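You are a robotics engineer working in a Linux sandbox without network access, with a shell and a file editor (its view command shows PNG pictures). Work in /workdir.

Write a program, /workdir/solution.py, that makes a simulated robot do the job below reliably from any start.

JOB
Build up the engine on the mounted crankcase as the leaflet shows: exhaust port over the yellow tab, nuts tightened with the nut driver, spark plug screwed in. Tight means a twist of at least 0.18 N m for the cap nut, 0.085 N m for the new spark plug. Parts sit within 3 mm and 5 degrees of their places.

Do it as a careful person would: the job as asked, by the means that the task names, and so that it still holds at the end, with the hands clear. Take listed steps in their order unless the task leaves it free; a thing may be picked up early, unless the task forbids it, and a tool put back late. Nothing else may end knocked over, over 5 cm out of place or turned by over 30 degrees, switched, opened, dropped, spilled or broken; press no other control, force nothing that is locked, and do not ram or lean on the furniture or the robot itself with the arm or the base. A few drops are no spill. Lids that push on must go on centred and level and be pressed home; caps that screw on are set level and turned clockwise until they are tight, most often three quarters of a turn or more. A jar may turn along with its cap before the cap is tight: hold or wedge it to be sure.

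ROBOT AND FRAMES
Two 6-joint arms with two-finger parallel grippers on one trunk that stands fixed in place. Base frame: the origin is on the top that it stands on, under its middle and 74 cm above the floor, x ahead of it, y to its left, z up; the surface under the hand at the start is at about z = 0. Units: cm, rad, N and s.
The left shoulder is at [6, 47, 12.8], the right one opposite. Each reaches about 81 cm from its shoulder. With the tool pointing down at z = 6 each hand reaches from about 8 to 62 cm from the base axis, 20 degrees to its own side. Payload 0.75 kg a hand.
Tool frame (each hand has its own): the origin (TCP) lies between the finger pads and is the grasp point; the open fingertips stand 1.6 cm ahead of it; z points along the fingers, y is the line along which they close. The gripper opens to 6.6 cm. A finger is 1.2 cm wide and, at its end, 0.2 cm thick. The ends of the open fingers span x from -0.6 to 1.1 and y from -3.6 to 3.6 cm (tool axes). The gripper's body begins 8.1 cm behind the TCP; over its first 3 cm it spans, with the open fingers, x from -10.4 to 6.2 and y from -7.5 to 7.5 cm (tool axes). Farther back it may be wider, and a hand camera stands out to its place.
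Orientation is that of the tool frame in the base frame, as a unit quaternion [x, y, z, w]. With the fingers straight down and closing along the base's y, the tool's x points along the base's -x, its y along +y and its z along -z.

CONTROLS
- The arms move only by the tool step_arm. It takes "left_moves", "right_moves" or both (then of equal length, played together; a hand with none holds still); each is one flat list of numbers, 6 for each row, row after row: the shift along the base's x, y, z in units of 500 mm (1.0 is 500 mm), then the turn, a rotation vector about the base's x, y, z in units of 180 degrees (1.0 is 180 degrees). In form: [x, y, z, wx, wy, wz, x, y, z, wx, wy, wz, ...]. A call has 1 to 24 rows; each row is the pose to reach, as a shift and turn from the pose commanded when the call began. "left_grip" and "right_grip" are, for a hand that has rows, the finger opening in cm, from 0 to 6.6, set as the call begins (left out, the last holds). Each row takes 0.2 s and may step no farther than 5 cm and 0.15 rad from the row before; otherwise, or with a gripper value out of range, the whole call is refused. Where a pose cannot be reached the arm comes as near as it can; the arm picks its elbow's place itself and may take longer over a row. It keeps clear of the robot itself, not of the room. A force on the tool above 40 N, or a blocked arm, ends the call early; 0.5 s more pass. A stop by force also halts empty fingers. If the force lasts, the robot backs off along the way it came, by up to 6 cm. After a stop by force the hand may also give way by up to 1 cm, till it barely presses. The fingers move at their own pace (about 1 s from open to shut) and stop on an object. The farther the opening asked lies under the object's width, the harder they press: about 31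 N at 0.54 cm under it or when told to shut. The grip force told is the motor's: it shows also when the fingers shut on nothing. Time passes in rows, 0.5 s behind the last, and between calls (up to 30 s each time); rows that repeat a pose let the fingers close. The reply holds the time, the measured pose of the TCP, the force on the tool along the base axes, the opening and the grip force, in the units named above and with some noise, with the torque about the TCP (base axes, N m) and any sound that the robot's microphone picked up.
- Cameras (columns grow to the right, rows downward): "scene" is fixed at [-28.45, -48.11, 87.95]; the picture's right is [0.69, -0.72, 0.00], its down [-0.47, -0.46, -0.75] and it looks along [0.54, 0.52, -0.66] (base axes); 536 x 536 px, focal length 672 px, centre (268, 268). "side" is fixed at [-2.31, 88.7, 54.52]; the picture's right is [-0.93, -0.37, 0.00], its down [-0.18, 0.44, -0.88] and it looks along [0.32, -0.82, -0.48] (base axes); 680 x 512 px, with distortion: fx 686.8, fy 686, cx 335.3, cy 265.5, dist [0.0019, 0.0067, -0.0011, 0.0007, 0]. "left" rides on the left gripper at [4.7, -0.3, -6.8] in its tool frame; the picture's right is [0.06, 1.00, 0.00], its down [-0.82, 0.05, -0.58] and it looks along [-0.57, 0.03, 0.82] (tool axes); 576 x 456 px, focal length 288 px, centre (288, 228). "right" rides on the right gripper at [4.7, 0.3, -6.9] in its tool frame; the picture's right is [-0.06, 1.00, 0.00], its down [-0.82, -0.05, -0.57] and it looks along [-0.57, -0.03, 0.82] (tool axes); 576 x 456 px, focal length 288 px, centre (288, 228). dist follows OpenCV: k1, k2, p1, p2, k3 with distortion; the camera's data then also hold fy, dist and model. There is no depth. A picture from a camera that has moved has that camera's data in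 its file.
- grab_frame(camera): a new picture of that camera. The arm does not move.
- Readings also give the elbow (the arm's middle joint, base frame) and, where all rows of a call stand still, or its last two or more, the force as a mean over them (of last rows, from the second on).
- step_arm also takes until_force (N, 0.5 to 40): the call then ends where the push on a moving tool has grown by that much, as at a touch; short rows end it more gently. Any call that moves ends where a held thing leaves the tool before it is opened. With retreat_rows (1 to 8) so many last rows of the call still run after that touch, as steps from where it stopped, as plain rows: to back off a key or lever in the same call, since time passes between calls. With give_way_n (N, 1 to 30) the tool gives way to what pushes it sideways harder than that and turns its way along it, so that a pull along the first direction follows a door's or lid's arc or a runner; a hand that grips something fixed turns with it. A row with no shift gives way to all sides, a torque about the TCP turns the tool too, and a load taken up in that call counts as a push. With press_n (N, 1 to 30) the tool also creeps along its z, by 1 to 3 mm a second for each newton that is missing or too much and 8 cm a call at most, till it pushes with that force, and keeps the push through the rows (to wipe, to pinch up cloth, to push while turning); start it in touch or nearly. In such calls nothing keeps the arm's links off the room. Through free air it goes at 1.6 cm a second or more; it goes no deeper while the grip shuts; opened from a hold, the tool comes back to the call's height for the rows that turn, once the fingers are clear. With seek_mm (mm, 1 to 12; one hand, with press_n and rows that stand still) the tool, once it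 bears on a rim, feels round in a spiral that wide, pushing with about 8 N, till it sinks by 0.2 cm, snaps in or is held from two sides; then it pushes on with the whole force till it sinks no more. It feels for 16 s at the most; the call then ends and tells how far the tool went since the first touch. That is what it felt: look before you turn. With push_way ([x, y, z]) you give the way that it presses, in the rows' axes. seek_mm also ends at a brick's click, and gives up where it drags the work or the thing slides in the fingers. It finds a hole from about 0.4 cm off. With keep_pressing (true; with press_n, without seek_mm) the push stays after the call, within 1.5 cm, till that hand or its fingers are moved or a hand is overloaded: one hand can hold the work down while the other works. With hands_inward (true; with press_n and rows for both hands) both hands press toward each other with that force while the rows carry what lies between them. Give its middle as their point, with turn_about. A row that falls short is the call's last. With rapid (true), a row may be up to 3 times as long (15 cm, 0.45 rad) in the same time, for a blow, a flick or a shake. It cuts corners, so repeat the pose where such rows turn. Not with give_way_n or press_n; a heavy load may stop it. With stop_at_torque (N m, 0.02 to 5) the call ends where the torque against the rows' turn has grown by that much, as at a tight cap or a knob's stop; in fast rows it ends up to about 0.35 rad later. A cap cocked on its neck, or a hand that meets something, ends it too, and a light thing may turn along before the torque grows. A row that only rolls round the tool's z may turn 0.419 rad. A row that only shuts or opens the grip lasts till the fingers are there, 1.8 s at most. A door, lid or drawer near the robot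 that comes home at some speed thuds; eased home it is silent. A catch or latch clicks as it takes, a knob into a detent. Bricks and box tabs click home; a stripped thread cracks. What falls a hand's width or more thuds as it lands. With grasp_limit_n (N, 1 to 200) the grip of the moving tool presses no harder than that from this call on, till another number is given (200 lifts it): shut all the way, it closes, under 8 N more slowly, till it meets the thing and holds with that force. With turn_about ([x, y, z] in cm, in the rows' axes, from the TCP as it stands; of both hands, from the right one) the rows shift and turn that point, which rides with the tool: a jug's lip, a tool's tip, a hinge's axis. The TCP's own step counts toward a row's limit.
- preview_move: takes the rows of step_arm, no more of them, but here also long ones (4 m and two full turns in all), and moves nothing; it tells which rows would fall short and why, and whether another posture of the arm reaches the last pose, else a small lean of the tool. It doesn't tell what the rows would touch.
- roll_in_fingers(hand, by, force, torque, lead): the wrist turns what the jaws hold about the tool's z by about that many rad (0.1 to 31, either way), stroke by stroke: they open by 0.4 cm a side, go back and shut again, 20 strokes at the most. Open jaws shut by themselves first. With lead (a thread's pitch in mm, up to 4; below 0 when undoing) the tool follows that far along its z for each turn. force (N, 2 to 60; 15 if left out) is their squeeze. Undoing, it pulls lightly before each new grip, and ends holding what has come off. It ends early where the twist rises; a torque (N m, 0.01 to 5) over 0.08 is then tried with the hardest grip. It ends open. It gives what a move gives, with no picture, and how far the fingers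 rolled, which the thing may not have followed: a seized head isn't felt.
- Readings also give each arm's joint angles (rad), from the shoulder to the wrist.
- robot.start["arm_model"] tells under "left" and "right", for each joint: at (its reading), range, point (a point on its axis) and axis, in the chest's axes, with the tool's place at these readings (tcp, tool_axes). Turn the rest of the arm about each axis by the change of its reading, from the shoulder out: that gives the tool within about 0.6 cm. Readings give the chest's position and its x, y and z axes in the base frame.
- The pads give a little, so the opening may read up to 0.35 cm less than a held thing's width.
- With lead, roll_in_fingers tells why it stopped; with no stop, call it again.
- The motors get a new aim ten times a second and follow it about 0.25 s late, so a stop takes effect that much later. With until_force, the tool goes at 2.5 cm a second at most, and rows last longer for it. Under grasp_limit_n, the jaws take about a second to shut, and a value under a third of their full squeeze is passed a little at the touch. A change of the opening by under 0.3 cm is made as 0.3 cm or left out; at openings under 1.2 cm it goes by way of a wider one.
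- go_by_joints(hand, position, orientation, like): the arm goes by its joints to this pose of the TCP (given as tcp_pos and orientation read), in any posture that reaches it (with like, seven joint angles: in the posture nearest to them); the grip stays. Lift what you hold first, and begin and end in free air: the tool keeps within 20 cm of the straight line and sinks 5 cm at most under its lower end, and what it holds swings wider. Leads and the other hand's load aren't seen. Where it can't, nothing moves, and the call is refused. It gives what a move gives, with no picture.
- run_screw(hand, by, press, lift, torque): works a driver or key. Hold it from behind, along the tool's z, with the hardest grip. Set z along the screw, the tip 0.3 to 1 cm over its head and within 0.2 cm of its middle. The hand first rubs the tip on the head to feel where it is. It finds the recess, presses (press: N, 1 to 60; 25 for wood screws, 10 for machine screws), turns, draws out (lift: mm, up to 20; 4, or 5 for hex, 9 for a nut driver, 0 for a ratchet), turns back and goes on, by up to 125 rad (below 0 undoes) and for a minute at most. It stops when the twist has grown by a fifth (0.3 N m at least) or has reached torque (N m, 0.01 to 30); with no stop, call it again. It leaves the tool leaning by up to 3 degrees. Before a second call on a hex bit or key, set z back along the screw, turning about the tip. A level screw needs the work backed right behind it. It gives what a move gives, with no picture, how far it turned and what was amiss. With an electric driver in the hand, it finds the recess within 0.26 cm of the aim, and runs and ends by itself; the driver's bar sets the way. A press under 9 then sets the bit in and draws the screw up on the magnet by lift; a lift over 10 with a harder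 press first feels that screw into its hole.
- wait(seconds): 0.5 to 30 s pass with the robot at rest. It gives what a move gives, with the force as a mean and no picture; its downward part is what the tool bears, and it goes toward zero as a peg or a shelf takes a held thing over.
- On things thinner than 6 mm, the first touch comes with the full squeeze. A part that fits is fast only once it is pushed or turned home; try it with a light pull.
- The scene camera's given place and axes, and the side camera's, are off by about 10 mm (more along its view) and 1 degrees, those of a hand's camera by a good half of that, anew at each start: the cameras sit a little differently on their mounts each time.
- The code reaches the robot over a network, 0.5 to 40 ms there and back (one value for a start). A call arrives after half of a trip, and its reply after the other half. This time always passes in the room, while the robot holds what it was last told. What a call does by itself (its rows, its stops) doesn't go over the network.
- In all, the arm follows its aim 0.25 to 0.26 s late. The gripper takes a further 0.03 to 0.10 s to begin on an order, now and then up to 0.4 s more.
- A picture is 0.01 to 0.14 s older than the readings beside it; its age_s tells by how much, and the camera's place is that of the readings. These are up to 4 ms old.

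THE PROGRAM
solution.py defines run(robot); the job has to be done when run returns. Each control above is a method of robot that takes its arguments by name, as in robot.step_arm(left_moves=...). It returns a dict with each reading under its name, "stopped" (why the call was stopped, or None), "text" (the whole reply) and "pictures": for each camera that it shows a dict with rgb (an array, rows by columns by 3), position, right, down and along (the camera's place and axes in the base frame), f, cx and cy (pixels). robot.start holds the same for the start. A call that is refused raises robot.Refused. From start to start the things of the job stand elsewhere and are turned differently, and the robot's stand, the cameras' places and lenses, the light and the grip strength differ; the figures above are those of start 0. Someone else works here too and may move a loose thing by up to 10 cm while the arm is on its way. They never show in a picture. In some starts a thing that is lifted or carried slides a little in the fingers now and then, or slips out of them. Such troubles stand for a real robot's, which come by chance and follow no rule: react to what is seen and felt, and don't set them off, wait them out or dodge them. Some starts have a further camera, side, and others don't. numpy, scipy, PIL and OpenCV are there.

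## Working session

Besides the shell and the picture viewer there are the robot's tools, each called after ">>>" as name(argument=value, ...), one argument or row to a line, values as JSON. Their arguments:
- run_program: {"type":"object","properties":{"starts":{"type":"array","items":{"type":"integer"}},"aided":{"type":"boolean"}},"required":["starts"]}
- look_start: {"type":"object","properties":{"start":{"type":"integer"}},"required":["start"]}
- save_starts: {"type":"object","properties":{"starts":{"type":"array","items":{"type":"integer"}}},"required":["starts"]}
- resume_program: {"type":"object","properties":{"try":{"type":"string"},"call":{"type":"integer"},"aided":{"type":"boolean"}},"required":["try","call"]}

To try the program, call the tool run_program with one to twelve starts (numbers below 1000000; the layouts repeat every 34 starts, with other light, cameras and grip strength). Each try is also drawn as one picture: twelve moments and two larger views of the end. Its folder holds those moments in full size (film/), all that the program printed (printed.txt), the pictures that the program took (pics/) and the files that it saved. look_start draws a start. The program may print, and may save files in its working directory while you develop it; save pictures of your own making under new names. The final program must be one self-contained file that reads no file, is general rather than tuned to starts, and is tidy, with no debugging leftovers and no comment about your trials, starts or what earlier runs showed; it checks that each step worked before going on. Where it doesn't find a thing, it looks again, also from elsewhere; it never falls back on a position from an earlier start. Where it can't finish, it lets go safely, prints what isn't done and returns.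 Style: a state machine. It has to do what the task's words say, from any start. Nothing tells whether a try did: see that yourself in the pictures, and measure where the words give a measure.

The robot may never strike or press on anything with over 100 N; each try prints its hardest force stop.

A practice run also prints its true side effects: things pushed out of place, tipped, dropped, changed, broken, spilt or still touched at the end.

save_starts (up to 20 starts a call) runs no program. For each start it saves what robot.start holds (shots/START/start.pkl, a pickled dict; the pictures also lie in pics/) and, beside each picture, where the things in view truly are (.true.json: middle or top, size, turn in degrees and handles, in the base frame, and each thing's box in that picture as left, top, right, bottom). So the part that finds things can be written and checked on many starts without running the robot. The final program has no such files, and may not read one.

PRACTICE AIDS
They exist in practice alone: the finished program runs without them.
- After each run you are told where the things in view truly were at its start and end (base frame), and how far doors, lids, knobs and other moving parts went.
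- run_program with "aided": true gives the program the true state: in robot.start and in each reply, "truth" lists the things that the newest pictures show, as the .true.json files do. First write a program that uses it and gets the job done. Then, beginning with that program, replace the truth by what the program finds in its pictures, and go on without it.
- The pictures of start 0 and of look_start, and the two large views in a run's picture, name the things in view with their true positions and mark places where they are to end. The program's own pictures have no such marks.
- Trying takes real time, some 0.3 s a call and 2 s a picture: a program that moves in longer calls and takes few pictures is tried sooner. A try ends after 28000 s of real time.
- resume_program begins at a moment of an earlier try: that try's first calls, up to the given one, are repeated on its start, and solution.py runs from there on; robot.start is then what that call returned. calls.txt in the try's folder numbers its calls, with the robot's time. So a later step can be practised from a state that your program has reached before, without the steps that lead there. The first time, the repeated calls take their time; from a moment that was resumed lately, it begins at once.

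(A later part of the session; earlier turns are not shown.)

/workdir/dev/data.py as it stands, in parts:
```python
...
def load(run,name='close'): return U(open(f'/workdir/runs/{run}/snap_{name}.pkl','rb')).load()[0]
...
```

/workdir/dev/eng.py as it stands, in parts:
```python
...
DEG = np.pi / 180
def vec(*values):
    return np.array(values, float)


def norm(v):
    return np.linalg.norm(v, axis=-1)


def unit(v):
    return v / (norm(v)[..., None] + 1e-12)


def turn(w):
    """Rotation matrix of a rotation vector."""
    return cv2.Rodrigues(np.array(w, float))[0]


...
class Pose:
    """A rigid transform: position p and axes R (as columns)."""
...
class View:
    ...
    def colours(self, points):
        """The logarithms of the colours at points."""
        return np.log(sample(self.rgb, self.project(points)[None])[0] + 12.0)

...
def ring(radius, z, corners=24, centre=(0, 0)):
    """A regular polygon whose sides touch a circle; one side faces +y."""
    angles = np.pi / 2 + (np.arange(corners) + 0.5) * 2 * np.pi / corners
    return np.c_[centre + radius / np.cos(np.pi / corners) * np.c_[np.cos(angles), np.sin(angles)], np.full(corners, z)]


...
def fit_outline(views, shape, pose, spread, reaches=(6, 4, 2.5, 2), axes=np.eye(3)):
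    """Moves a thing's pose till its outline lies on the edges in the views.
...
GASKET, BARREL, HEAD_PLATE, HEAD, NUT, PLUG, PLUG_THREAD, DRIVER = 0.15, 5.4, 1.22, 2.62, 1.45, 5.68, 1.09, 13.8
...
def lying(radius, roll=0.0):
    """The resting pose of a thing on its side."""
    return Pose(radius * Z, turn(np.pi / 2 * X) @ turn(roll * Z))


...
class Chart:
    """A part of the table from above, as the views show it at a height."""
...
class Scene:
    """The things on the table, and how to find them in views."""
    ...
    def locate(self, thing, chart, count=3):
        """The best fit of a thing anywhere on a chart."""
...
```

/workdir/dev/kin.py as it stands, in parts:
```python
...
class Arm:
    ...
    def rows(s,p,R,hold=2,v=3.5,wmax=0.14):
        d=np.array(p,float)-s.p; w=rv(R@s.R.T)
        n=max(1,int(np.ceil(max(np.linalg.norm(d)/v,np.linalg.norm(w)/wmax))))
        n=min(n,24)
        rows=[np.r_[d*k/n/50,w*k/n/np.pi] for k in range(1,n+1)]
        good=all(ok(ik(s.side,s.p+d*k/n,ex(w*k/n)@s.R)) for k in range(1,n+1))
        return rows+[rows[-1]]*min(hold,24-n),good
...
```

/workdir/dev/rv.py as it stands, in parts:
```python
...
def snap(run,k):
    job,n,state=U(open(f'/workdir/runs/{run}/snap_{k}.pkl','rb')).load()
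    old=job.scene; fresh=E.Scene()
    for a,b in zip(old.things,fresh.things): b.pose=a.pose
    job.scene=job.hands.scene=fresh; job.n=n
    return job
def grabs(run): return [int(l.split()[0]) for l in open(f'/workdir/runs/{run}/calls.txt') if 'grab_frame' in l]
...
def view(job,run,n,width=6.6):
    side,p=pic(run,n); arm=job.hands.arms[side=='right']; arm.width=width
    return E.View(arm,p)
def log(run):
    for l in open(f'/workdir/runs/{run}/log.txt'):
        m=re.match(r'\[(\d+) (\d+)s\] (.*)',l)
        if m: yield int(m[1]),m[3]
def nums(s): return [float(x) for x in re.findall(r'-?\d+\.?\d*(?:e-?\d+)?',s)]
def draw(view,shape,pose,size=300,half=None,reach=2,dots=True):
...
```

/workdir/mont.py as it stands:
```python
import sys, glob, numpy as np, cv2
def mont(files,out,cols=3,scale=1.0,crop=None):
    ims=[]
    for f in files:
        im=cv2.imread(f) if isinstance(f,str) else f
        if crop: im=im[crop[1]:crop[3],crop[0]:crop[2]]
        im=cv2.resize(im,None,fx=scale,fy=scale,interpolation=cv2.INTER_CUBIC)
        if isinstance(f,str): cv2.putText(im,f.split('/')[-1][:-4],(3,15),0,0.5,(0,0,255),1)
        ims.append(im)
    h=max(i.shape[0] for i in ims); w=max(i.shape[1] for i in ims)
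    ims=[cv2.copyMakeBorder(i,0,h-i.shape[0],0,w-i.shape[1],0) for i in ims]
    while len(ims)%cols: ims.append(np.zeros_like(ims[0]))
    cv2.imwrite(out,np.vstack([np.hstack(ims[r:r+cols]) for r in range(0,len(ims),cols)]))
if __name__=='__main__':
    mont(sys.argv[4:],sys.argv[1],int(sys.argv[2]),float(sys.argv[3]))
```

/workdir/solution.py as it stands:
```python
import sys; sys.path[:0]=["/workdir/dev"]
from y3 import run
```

View /workdir/view/a.png

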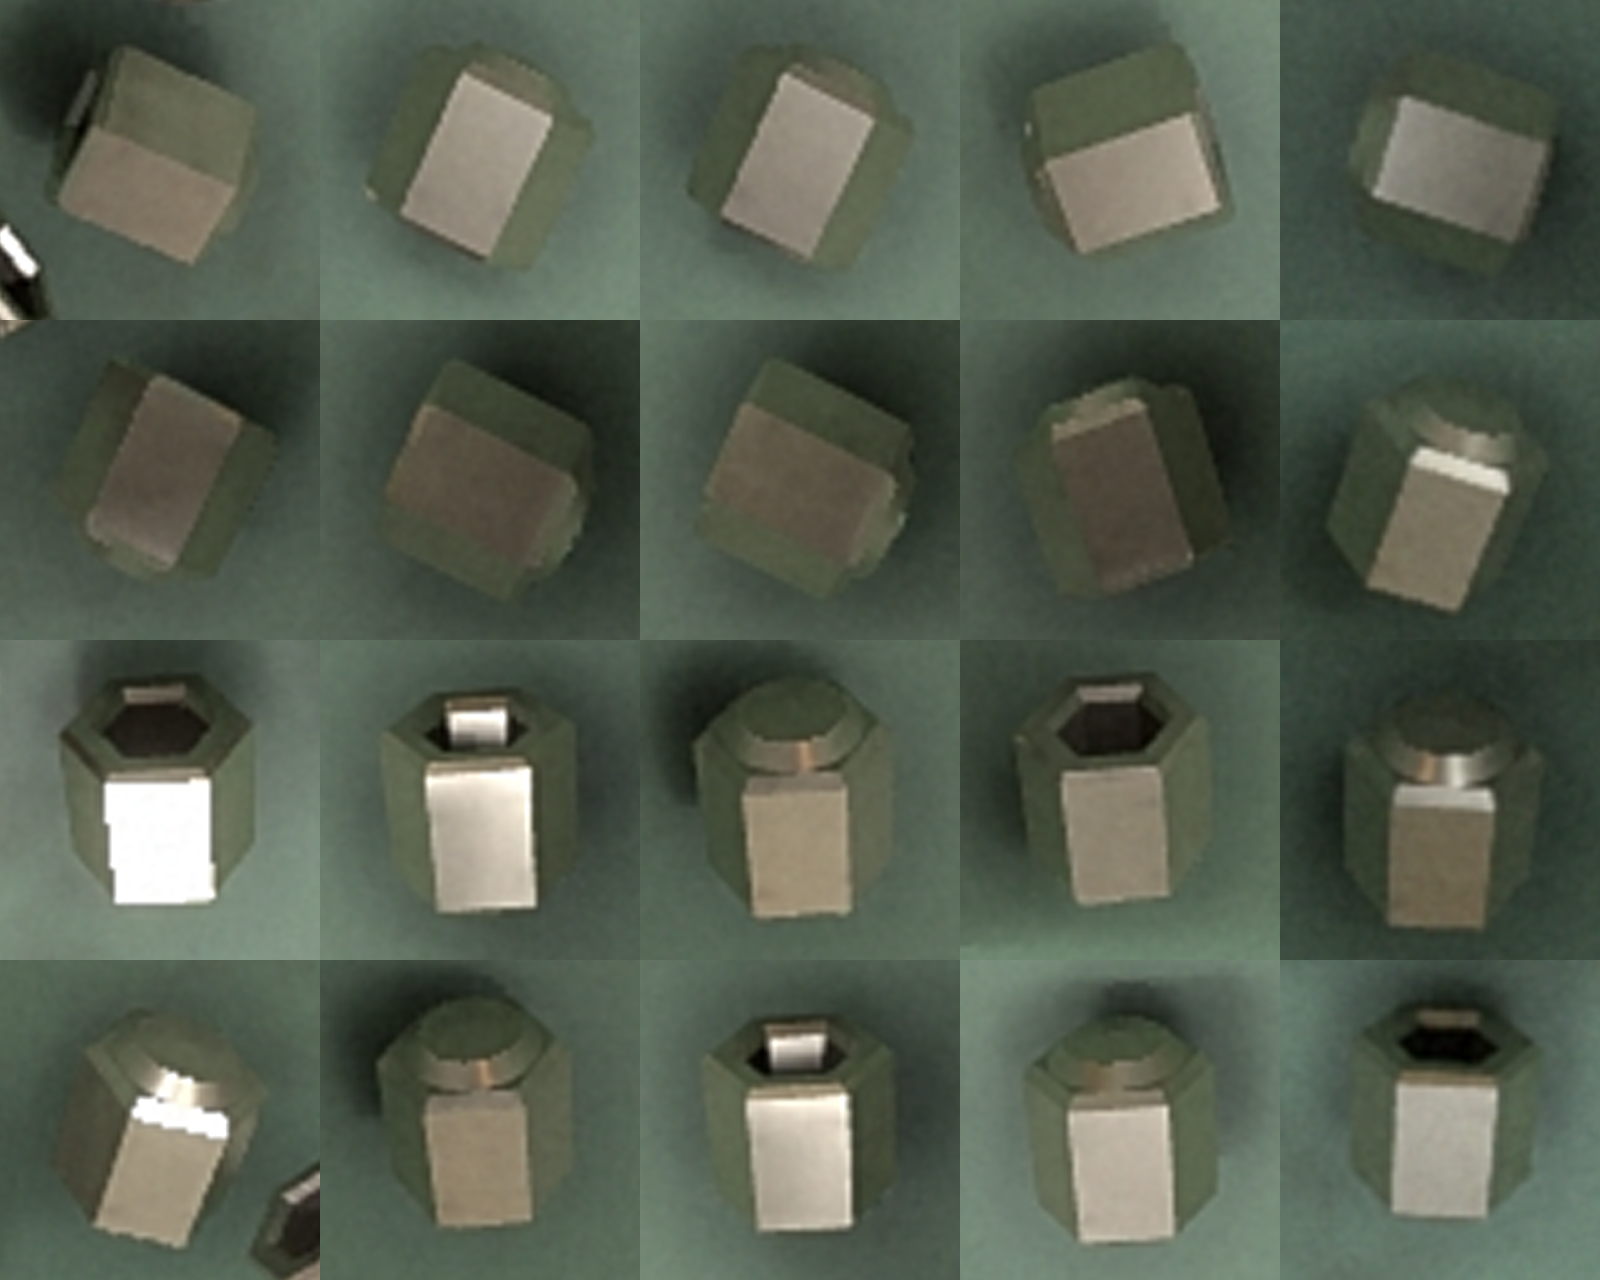

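```bash
cd /workdir/dev; cat > w19.py <<'EOF'
from rv import *
ims=[]; cases=[]
for run in sorted(r.split('/')[-1] for r in glob.glob('/workdir/runs/01[678]_*')):
    if not os.path.exists(f'/workdir/runs/{run}/snap_0.pkl'): continue
    L=list(log(run)); G=grabs(run); job=None
    for i,(n,l) in enumerate(L):
        if l.startswith('hollow'):
            T=[(m,x) for m,x in L[max(0,i-12):i] if 'truth' in x]
            if not T: continue
            t=nums(T[-1][1]); signs=nums(l.replace('float64',''))
            loc=max(m for m,x in L[:i] if x.startswith('located'))
            if norm(np.array(t[:3])-t[-3:])>1 or not 60<t[-4]<120: continue
            job=job or snap(run,0); nut=job.scene.nuts[0]
            V=[view(job,run,m) for m in G[G.index(loc)-1:G.index(n)+1]]
            c=np.array(t[-3:]); fit=job.scene.locate(nut,Chart(V[:2],c[:2]-2.3,c[:2]+2.3,.05),2)
            cases.append((run,n,V,fit.pose,signs,t[-5]))
pickle.dump(cases,open('/tmp/lying.pkl','wb')); print(len(cases))
EOF
python3 w19.py; cat > w20.py <<'EOF'
from rv import *
nut=Scene().nuts[0]; ims=[]
for run,n,V,pose,signs,yaw in pickle.load(open('/tmp/lying.pkl','rb')):
    out=[]; F=[]
    for p in(pose,pose@Pose(NUT*Z,turn(np.pi*Y))):
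        f=max((fit_outline(V,nut.shape,p@Pose(s*Z),vec(.15,.15,.05,.01,.01,.1),(5,3,2)) for s in(-.3,0,.3)),key=lambda f:f.merit); F.append(f)
        feats=[]
        for z,outward in((0.02,-1),(NUT-.03,1)):
            S=[v for v in V if outward*unit(v.camera.p-f.pose(z*Z))@f.pose.R[:,2]>.35]
            inner=np.r_[ring(.1,z,6),ring(.24,z,12)]
            feats.append(max([abs(v.colours(f.pose(inner))-np.median(v.colours(f.pose(ring(.5 if outward<0 else .33,z,12))),0)).mean() for v in S],default=np.nan))
        out.append('%.0f/%.2f h %.2f d %.2f'%(f.count,f.share,*feats))
    b=max(F,key=lambda f:f.merit)
    print(run,n,len(V),np.round(signs,2),' | '.join(out),'ratio %.2f'%(F[0].merit/F[1].merit))
    S=sorted(V,key=lambda v:unit(v.camera.p-b.pose.p)@b.pose.R[:,2]); ims.append(np.vstack([draw(S[0],nut.shape,b.pose,150,dots=False),draw(S[-1],nut.shape,b.pose,150,dots=False)]))
while len(ims)%10: ims.append(0*ims[0])
cv2.imwrite('/workdir/view/a.png',np.vstack([np.hstack(ims[k:k+10]) for k in range(0,len(ims),10)]))
EOF
python3 w20.py
```

```text
12
017_start1 306 4 [0.12 0.36] 431/0.58 h 0.54 d 0.09 | 430/0.56 h 0.22 d 0.45 ratio 1.03
017_start8 205 4 [-0.34  0.38] 429/0.56 h 0.01 d 0.06 | 389/0.51 h 0.31 d 0.01 ratio 1.22
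018_start14 289 4 [0.27 0.39] 513/0.68 h 0.68 d 0.05 | 447/0.61 h 0.42 d 0.32 ratio 1.28
018_start14 321 4 [-1.18  0.39] 405/0.55 h 0.29 d 0.15 | 419/0.57 h 0.71 d 0.04 ratio 0.93
018_start14 337 4 [-0.7   1.21] 431/0.58 h 0.28 d 0.17 | 438/0.59 h 0.63 d 0.04 ratio 0.96
018_start14 373 4 [0.39 0.37] 484/0.65 h 0.81 d 0.06 | 427/0.57 h 0.18 d 0.36 ratio 1.29
018_start14 407 4 [-0.71  0.01] 481/0.63 h 0.46 d 0.25 | 464/0.61 h 1.27 d 0.04 ratio 1.08
018_start14 427 4 [1.21 0.43] 471/0.61 h 1.35 d 0.05 | 480/0.63 h 0.44 d 0.29 ratio 0.96
018_start25 244 4 [0.42 0.37] 467/0.64 h 0.78 d 0.04 | 417/0.57 h 0.34 d 0.52 ratio 1.27
018_start25 275 4 [-0.88 -0.41] 358/0.49 h 0.42 d 0.41 | 403/0.55 h 1.02 d 0.03 ratio 0.79
018_start30 203 4 [-0.33  0.37] 485/0.64 h 0.01 d 0.04 | 429/0.59 h 0.26 d 0.01 ratio 1.24
018_start32 433 4 [0.3  0.22] 450/0.59 h 0.76 d 0.05 | 373/0.49 h 0.43 d 0.20 ratio 1.45
```

View /workdir/view/a.png

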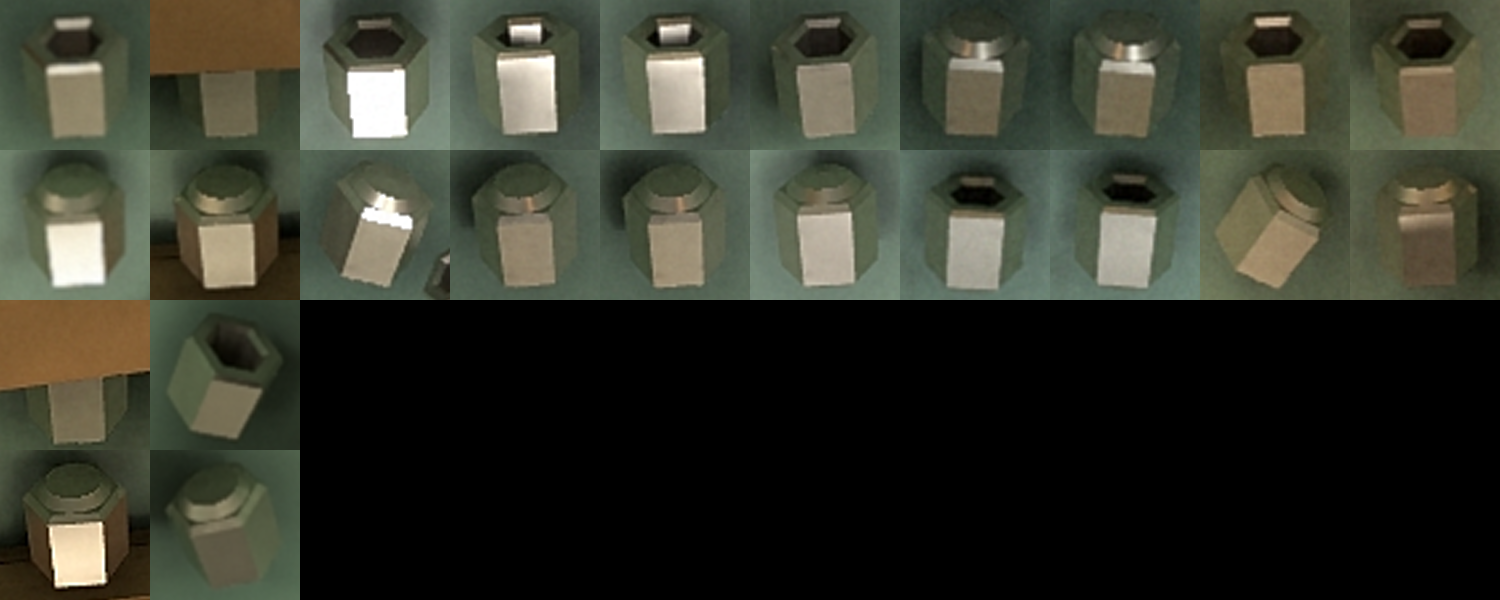

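```bash
cd /workdir/dev; sed -i 's/ or not 60<t\[-4\]<120: continue/: continue/; s/cases.append((run,n,V,fit.pose,signs,t\[-5\]))/cases.append((run,n,V,fit.pose,signs,t[-4])) if fit else None/; s#/tmp/lying.pkl#/tmp/ends.pkl#' w19.py; python3 w19.py; cat > w21.py <<'EOF'
from rv import *
nut=Scene().nuts[0]; ims=[]; rows=[]
for run,n,V,pose,signs,tilt in pickle.load(open('/tmp/ends.pkl','rb')):
    if 60<tilt<120: continue
    P=[pose,pose@Pose(NUT*Z,turn(np.pi*Y))]
    if (pose.R[2,2]>0)!=(tilt<90): P=P[::-1]
    out=[]
    for p in P:
        f=fit_outline(V,nut.shape,p,vec(.15,.15,.05,.01,.01,.1),(5,3,2)); feats=[]
        for z,outward in((0.02,-1),(NUT-.03,1)):
            S=[v for v in V if outward*unit(v.camera.p-f.pose(z*Z))@f.pose.R[:,2]>.35]
            inner=np.r_[ring(.1,z,6),ring(.24,z,12)]
            if S: feats.append(max([abs(v.colours(f.pose(inner))-np.median(v.colours(f.pose(ring(.5 if outward<0 else .33,z,12))),0)).mean() for v in S]))
        out+=[f.merit,feats[0] if feats else np.nan]
    rows.append((run,n,tilt,out[0]/out[2],out[1],out[3],signs[0],pose.tilt/DEG))
A=np.array([r[2:] for r in rows]); up=A[:,0]<90
print(len(A),'upright: ratio',np.percentile(A[up,1],[0,5,50,95]),'d',np.percentile(A[up,2],[5,50,95,100]),'h(wrong)',np.percentile(A[up,3],[5,50,95,100]),'old',np.percentile(abs(A[up,4]),[0,5,50]))
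for r in rows:
    if r[2]>90 or r[3]<1.05 or r[4]>.2 or r[5]>.4 or abs(r[6])<.12: print(r[:3],np.round(r[3:],2))
EOF
python3 w21.py
```

```text
97
85 upright: ratio [1.09 1.21 1.85 2.96] d [0.09 0.26 0.34 0.37] h(wrong) [0.16 0.33 0.49 0.68] old [0.17 0.22 0.43]
('017_start0', 209, 0.0) [1.76 0.22 0.23 0.36 0.01]
('017_start0', 270, 0.0) [1.49 0.28 0.29 0.46 0.02]
('017_start0', 305, 0.0) [2.53 0.25 0.32 0.45 0.01]
('017_start1', 214, 0.0) [1.87 0.31 0.31 0.38 0.01]
('017_start1', 240, 0.0) [2.44 0.23 0.3  0.48 0.01]
('017_start1', 267, 0.0) [1.9  0.24 0.34 0.51 0.02]
('017_start10', 203, 0.0) [2.19 0.26 0.31 0.47 0.01]
('017_start11', 217, 0.0) [  1.71   0.37   0.46  -0.57 179.98]
('017_start11', 286, 0.0) [3.93 0.27 0.36 0.5  0.02]
('017_start11', 316, 0.0) [1.75 0.26 0.43 0.49 0.02]
('017_start13', 205, 0.0) [1.54 0.23 0.35 0.56 0.  ]
('017_start13', 314, 0.0) [1.4  0.08 0.41 0.4  0.02]
('017_start2', 206, 0.0) [1.96 0.32 0.29 0.41 0.01]
('017_start22', 210, 0.0) [1.52 0.3  0.39 0.44 0.02]
('017_start22', 268, 0.0) [2.01 0.26 0.3  0.43 0.02]
('017_start22', 295, 0.0) [  1.23   0.26   0.45  -0.54 179.98]
('017_start23', 225, 0.0) [1.24 0.26 0.32 0.49 0.02]
('017_start23', 258, 0.0) [1.45 0.33 0.37 0.43 0.01]
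('017_start31', 213, 0.0) [2.39 0.31 0.41 0.45 0.01]
('017_start31', 242, 0.0) [1.3  0.3  0.37 0.49 0.03]
('017_start31', 270, 0.0) [1.85 0.31 0.33 0.46 0.  ]
('017_start5', 276, 0.0) [2.19 0.23 0.43 0.23 0.06]
('017_start5', 305, 0.0) [1.9  0.25 0.26 0.43 0.03]
('017_start5', 337, 0.0) [1.3  0.21 0.32 0.53 0.02]
('017_start8', 233, 0.0) [  1.17   0.31   0.36  -0.48 179.97]
('017_start8', 262, 0.0) [  1.47   0.31   0.33  -0.59 179.98]
('017_start8', 313, 0.0) [1.51 0.32 0.36 0.4  0.02]
('017_start8', 344, 0.0) [1.21 0.3  0.33 0.37 0.03]
('018_start12', 225, 0.0) [1.43 0.28 0.33 0.55 0.02]
('018_start12', 259, 0.0) [1.92 0.26 0.34 0.36 0.02]
('018_start12', 291, 0.0) [1.65 0.29 0.33 0.39 0.02]
('018_start12', 317, 0.0) [1.52 0.29 0.31 0.47 0.05]
('018_start14', 217, 0.0) [1.65 0.31 0.31 0.4  0.02]
('018_start14', 244, 0.0) [1.89 0.34 0.49 0.59 0.01]
('018_start18', 191, 0.0) [2.6  0.26 0.31 0.38 0.01]
('018_start18', 236, 0.0) [2.13 0.25 0.25 0.22 0.02]
('018_start18', 303, 0.0) [1.78 0.29 0.44 0.45 0.03]
('018_start18', 333, 0.0) [1.97 0.23 0.33 0.23 0.04]
('018_start24', 215, 0.0) [2.97 0.25 0.45 0.33 0.02]
('018_start24', 250, 0.0) [2.42 0.33 0.34 0.22 0.01]
('018_start24', 283, 0.0) [1.6  0.35 0.37 0.35 0.03]
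('018_start24', 315, 0.0) [2.25 0.28 0.44 0.41 0.03]
('018_start25', 202, 0.0) [2.22 0.26 0.3  0.45 0.02]
('018_start25', 310, 0.0) [2.64 0.26 0.36 0.38 0.01]
('018_start3', 232, 0.0) [2.49 0.28 0.3  0.38 0.02]
('018_start3', 273, 0.0) [1.6  0.23 0.4  0.47 0.03]
('018_start3', 304, 0.0) [1.31 0.27 0.4  0.39 0.04]
('018_start3', 342, 0.0) [1.17 0.31 0.35 0.4  0.05]
('018_start30', 250, 0.0) [1.28 0.33 0.43 0.42 0.02]
('018_start30', 276, 0.0) [2.36 0.27 0.31 0.17 0.02]
('018_start30', 309, 0.0) [2.91 0.31 0.67 0.27 0.01]
('018_start30', 333, 0.0) [2.76 0.28 0.65 0.17 0.02]
('018_start30', 357, 0.0) [2.44 0.31 0.68 0.39 0.03]
('018_start30', 381, 0.0) [3.09 0.33 0.66 0.43 0.02]
('018_start30', 406, 0.0) [2.04 0.31 0.36 0.38 0.04]
('018_start32', 238, 0.0) [2.98 0.25 0.26 0.35 0.02]
('018_start32', 355, 180.0) [  1.91   1.24   0.3    0.91 179.96]
('018_start32', 395, 180.0) [  2.03   1.21   0.43   0.86 179.96]
('018_start4', 201, 0.0) [1.48 0.3  0.33 0.48 0.03]
('018_start4', 231, 0.0) [  1.09   0.26   0.32  -0.49 179.98]
('018_start4', 298, 0.0) [1.85 0.21 0.27 0.33 0.03]
('018_start6', 230, 0.0) [1.78 0.2  0.25 0.45 0.01]
('018_start6', 327, 0.0) [  1.15   0.32   0.31  -0.46 179.99]
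('018_start7', 200, 0.0) [2.11 0.35 0.46 0.44 0.02]
('018_start7', 236, 0.0) [2.31 0.35 0.43 0.39 0.02]
('018_start7', 270, 0.0) [1.42 0.25 0.33 0.44 0.02]
('018_start7', 310, 0.0) [1.52 0.25 0.26 0.49 0.03]
('018_start9', 203, 0.0) [1.6  0.31 0.32 0.46 0.01]
('018_start9', 242, 0.0) [1.9  0.32 0.35 0.37 0.  ]
('018_start9', 280, 0.0) [2.04 0.27 0.33 0.58 0.02]
('018_start9', 318, 0.0) [1.32 0.2  0.21 0.39 0.01]
```

```bash
cd /workdir; ls; wc -l src/*; cat build.py; cat dev/y1.py
```

```text
__pycache__
build.py
dev
mont.py
pics
runs
shots
solution.py
src
start0
view
   117 src/a_geometry.py
   246 src/b_arm.py
   126 src/c_view.py
   147 src/d_calibrate.py
   123 src/e_outline.py
   146 src/f_things.py
    77 src/g_find.py
   120 src/h_plan.py
   162 src/i_scene.py
   130 src/j_plan.py
   227 src/k_cell.py
   300 src/l_hands.py
   171 src/m_job.py
  2092 total
import glob,sys
def source(): return ''.join(open(f).read() for f in sorted(glob.glob('/workdir/src/[a-z]_*.py')))
if __name__=='__main__':
    open('/workdir/dev/eng.py','w').write(source())
    if 'final' in sys.argv: open('/workdir/solution.py','w').write(source())
"""the whole job under the harness"""
from harness import *
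import glob
KEY={'base gasket':'base gasket','barrel':'barrel','head gasket':'head gasket','head':'cylinder head','spark plug':'plug','nut driver':'teal'}
def hook(E,job,rob):
    look=E.Arm.look
    def l(s):
        v=look(s)
        if job.steps and job.hands.engine_error:
            th=job.step.thing; key=KEY.get(th.name,'cap nut'); h=job.hands.hold; p=h.where if h else th.pose
            T=[t for t in getattr(rob,'last_truth',[]) if key in t['name']]
            if p is not None and T:
                t=min(T,key=lambda t:E.norm(np.array(t['centre'])-p(th.centre)))
                rob.trace('   truth',t['centre'],t['foot_top_z'],'yaw',t['yaw'],'tilt',t.get('tilt'),'mine',p(th.centre))
            else: rob.trace('   look')
        return v
    E.Arm.look=l
    adv=E.Job.advance; find=E.Job.find
    def advance(s):
        nxt=adv(s); snap(s,rob,'%d'%(14-len(s.steps)),nxt.__name__); return nxt
    E.Job.advance=advance
    sv=E.Job.survey
    def survey(s):
        nxt=sv(s); pickle.dump(strip(s,rob),open('views.pkl','wb')) if False else None; s.hands.views=[]; snap(s,rob,'0','find'); return nxt
    E.Job.survey=survey
def snap(job,rob,name,state):
    for a in job.hands.arms: a.robot=None
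    r,job.refused=job.refused,None
    try: pickle.dump((job,rob.n,state),open(f'snap_{name}.pkl','wb'))
    finally:
        job.refused=r
        for a in job.hands.arms: a.robot=rob
    rob.trace('SNAP',name,'call',rob.n,'real %.0f'%(time.time()-rob.t0))
def start(robot,resume=None):
    E=load_module()
    if resume:
        job,n,state=pickle.load(open(resume,'rb')); rob=Proxy(robot,n); job.refused=robot.Refused
        for a in job.hands.arms: a.robot=rob
        fresh=E.Scene()
        for a,b in zip(job.scene.things,fresh.things):
            pose=a.pose; a.__dict__.update(b.__dict__); a.pose=pose
        job.steps=E.leaflet_steps(job.scene)[-len(job.steps):]
    else:
        rob=Proxy(robot); job=E.Job(rob); state='survey'
    E.trace=rob.trace; record_moves(E); hook(E,job,rob)
    return E,job,rob,state
def limits(E,job,rob,minutes,tries=4):
    E.TRIES=tries; gu=E.Job.give_up; fn=E.Job.find
    def give_up(s):
        n=len(s.steps); nxt=gu(s)
        if len(s.steps)==n and 1<n<=10: s.steps=s.steps[-1:]; s.failures=0; s.tight=False; return s.find
        return nxt
    E.Job.give_up=give_up
    tr=E.trace
    def trace(*a):
        tr(*a)
        if a[0]=='==' and time.time()-rob.t0>60*minutes: raise TimeUp()
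    E.trace=trace
class TimeUp(Exception): pass
def run(robot):
    E,job,rob,state=start(robot); limits(E,job,rob,60)
    try: job.run(getattr(job,state))
    except TimeUp: rob.trace('TIME UP')
    except Exception: rob.trace(traceback.format_exc()); raise
```

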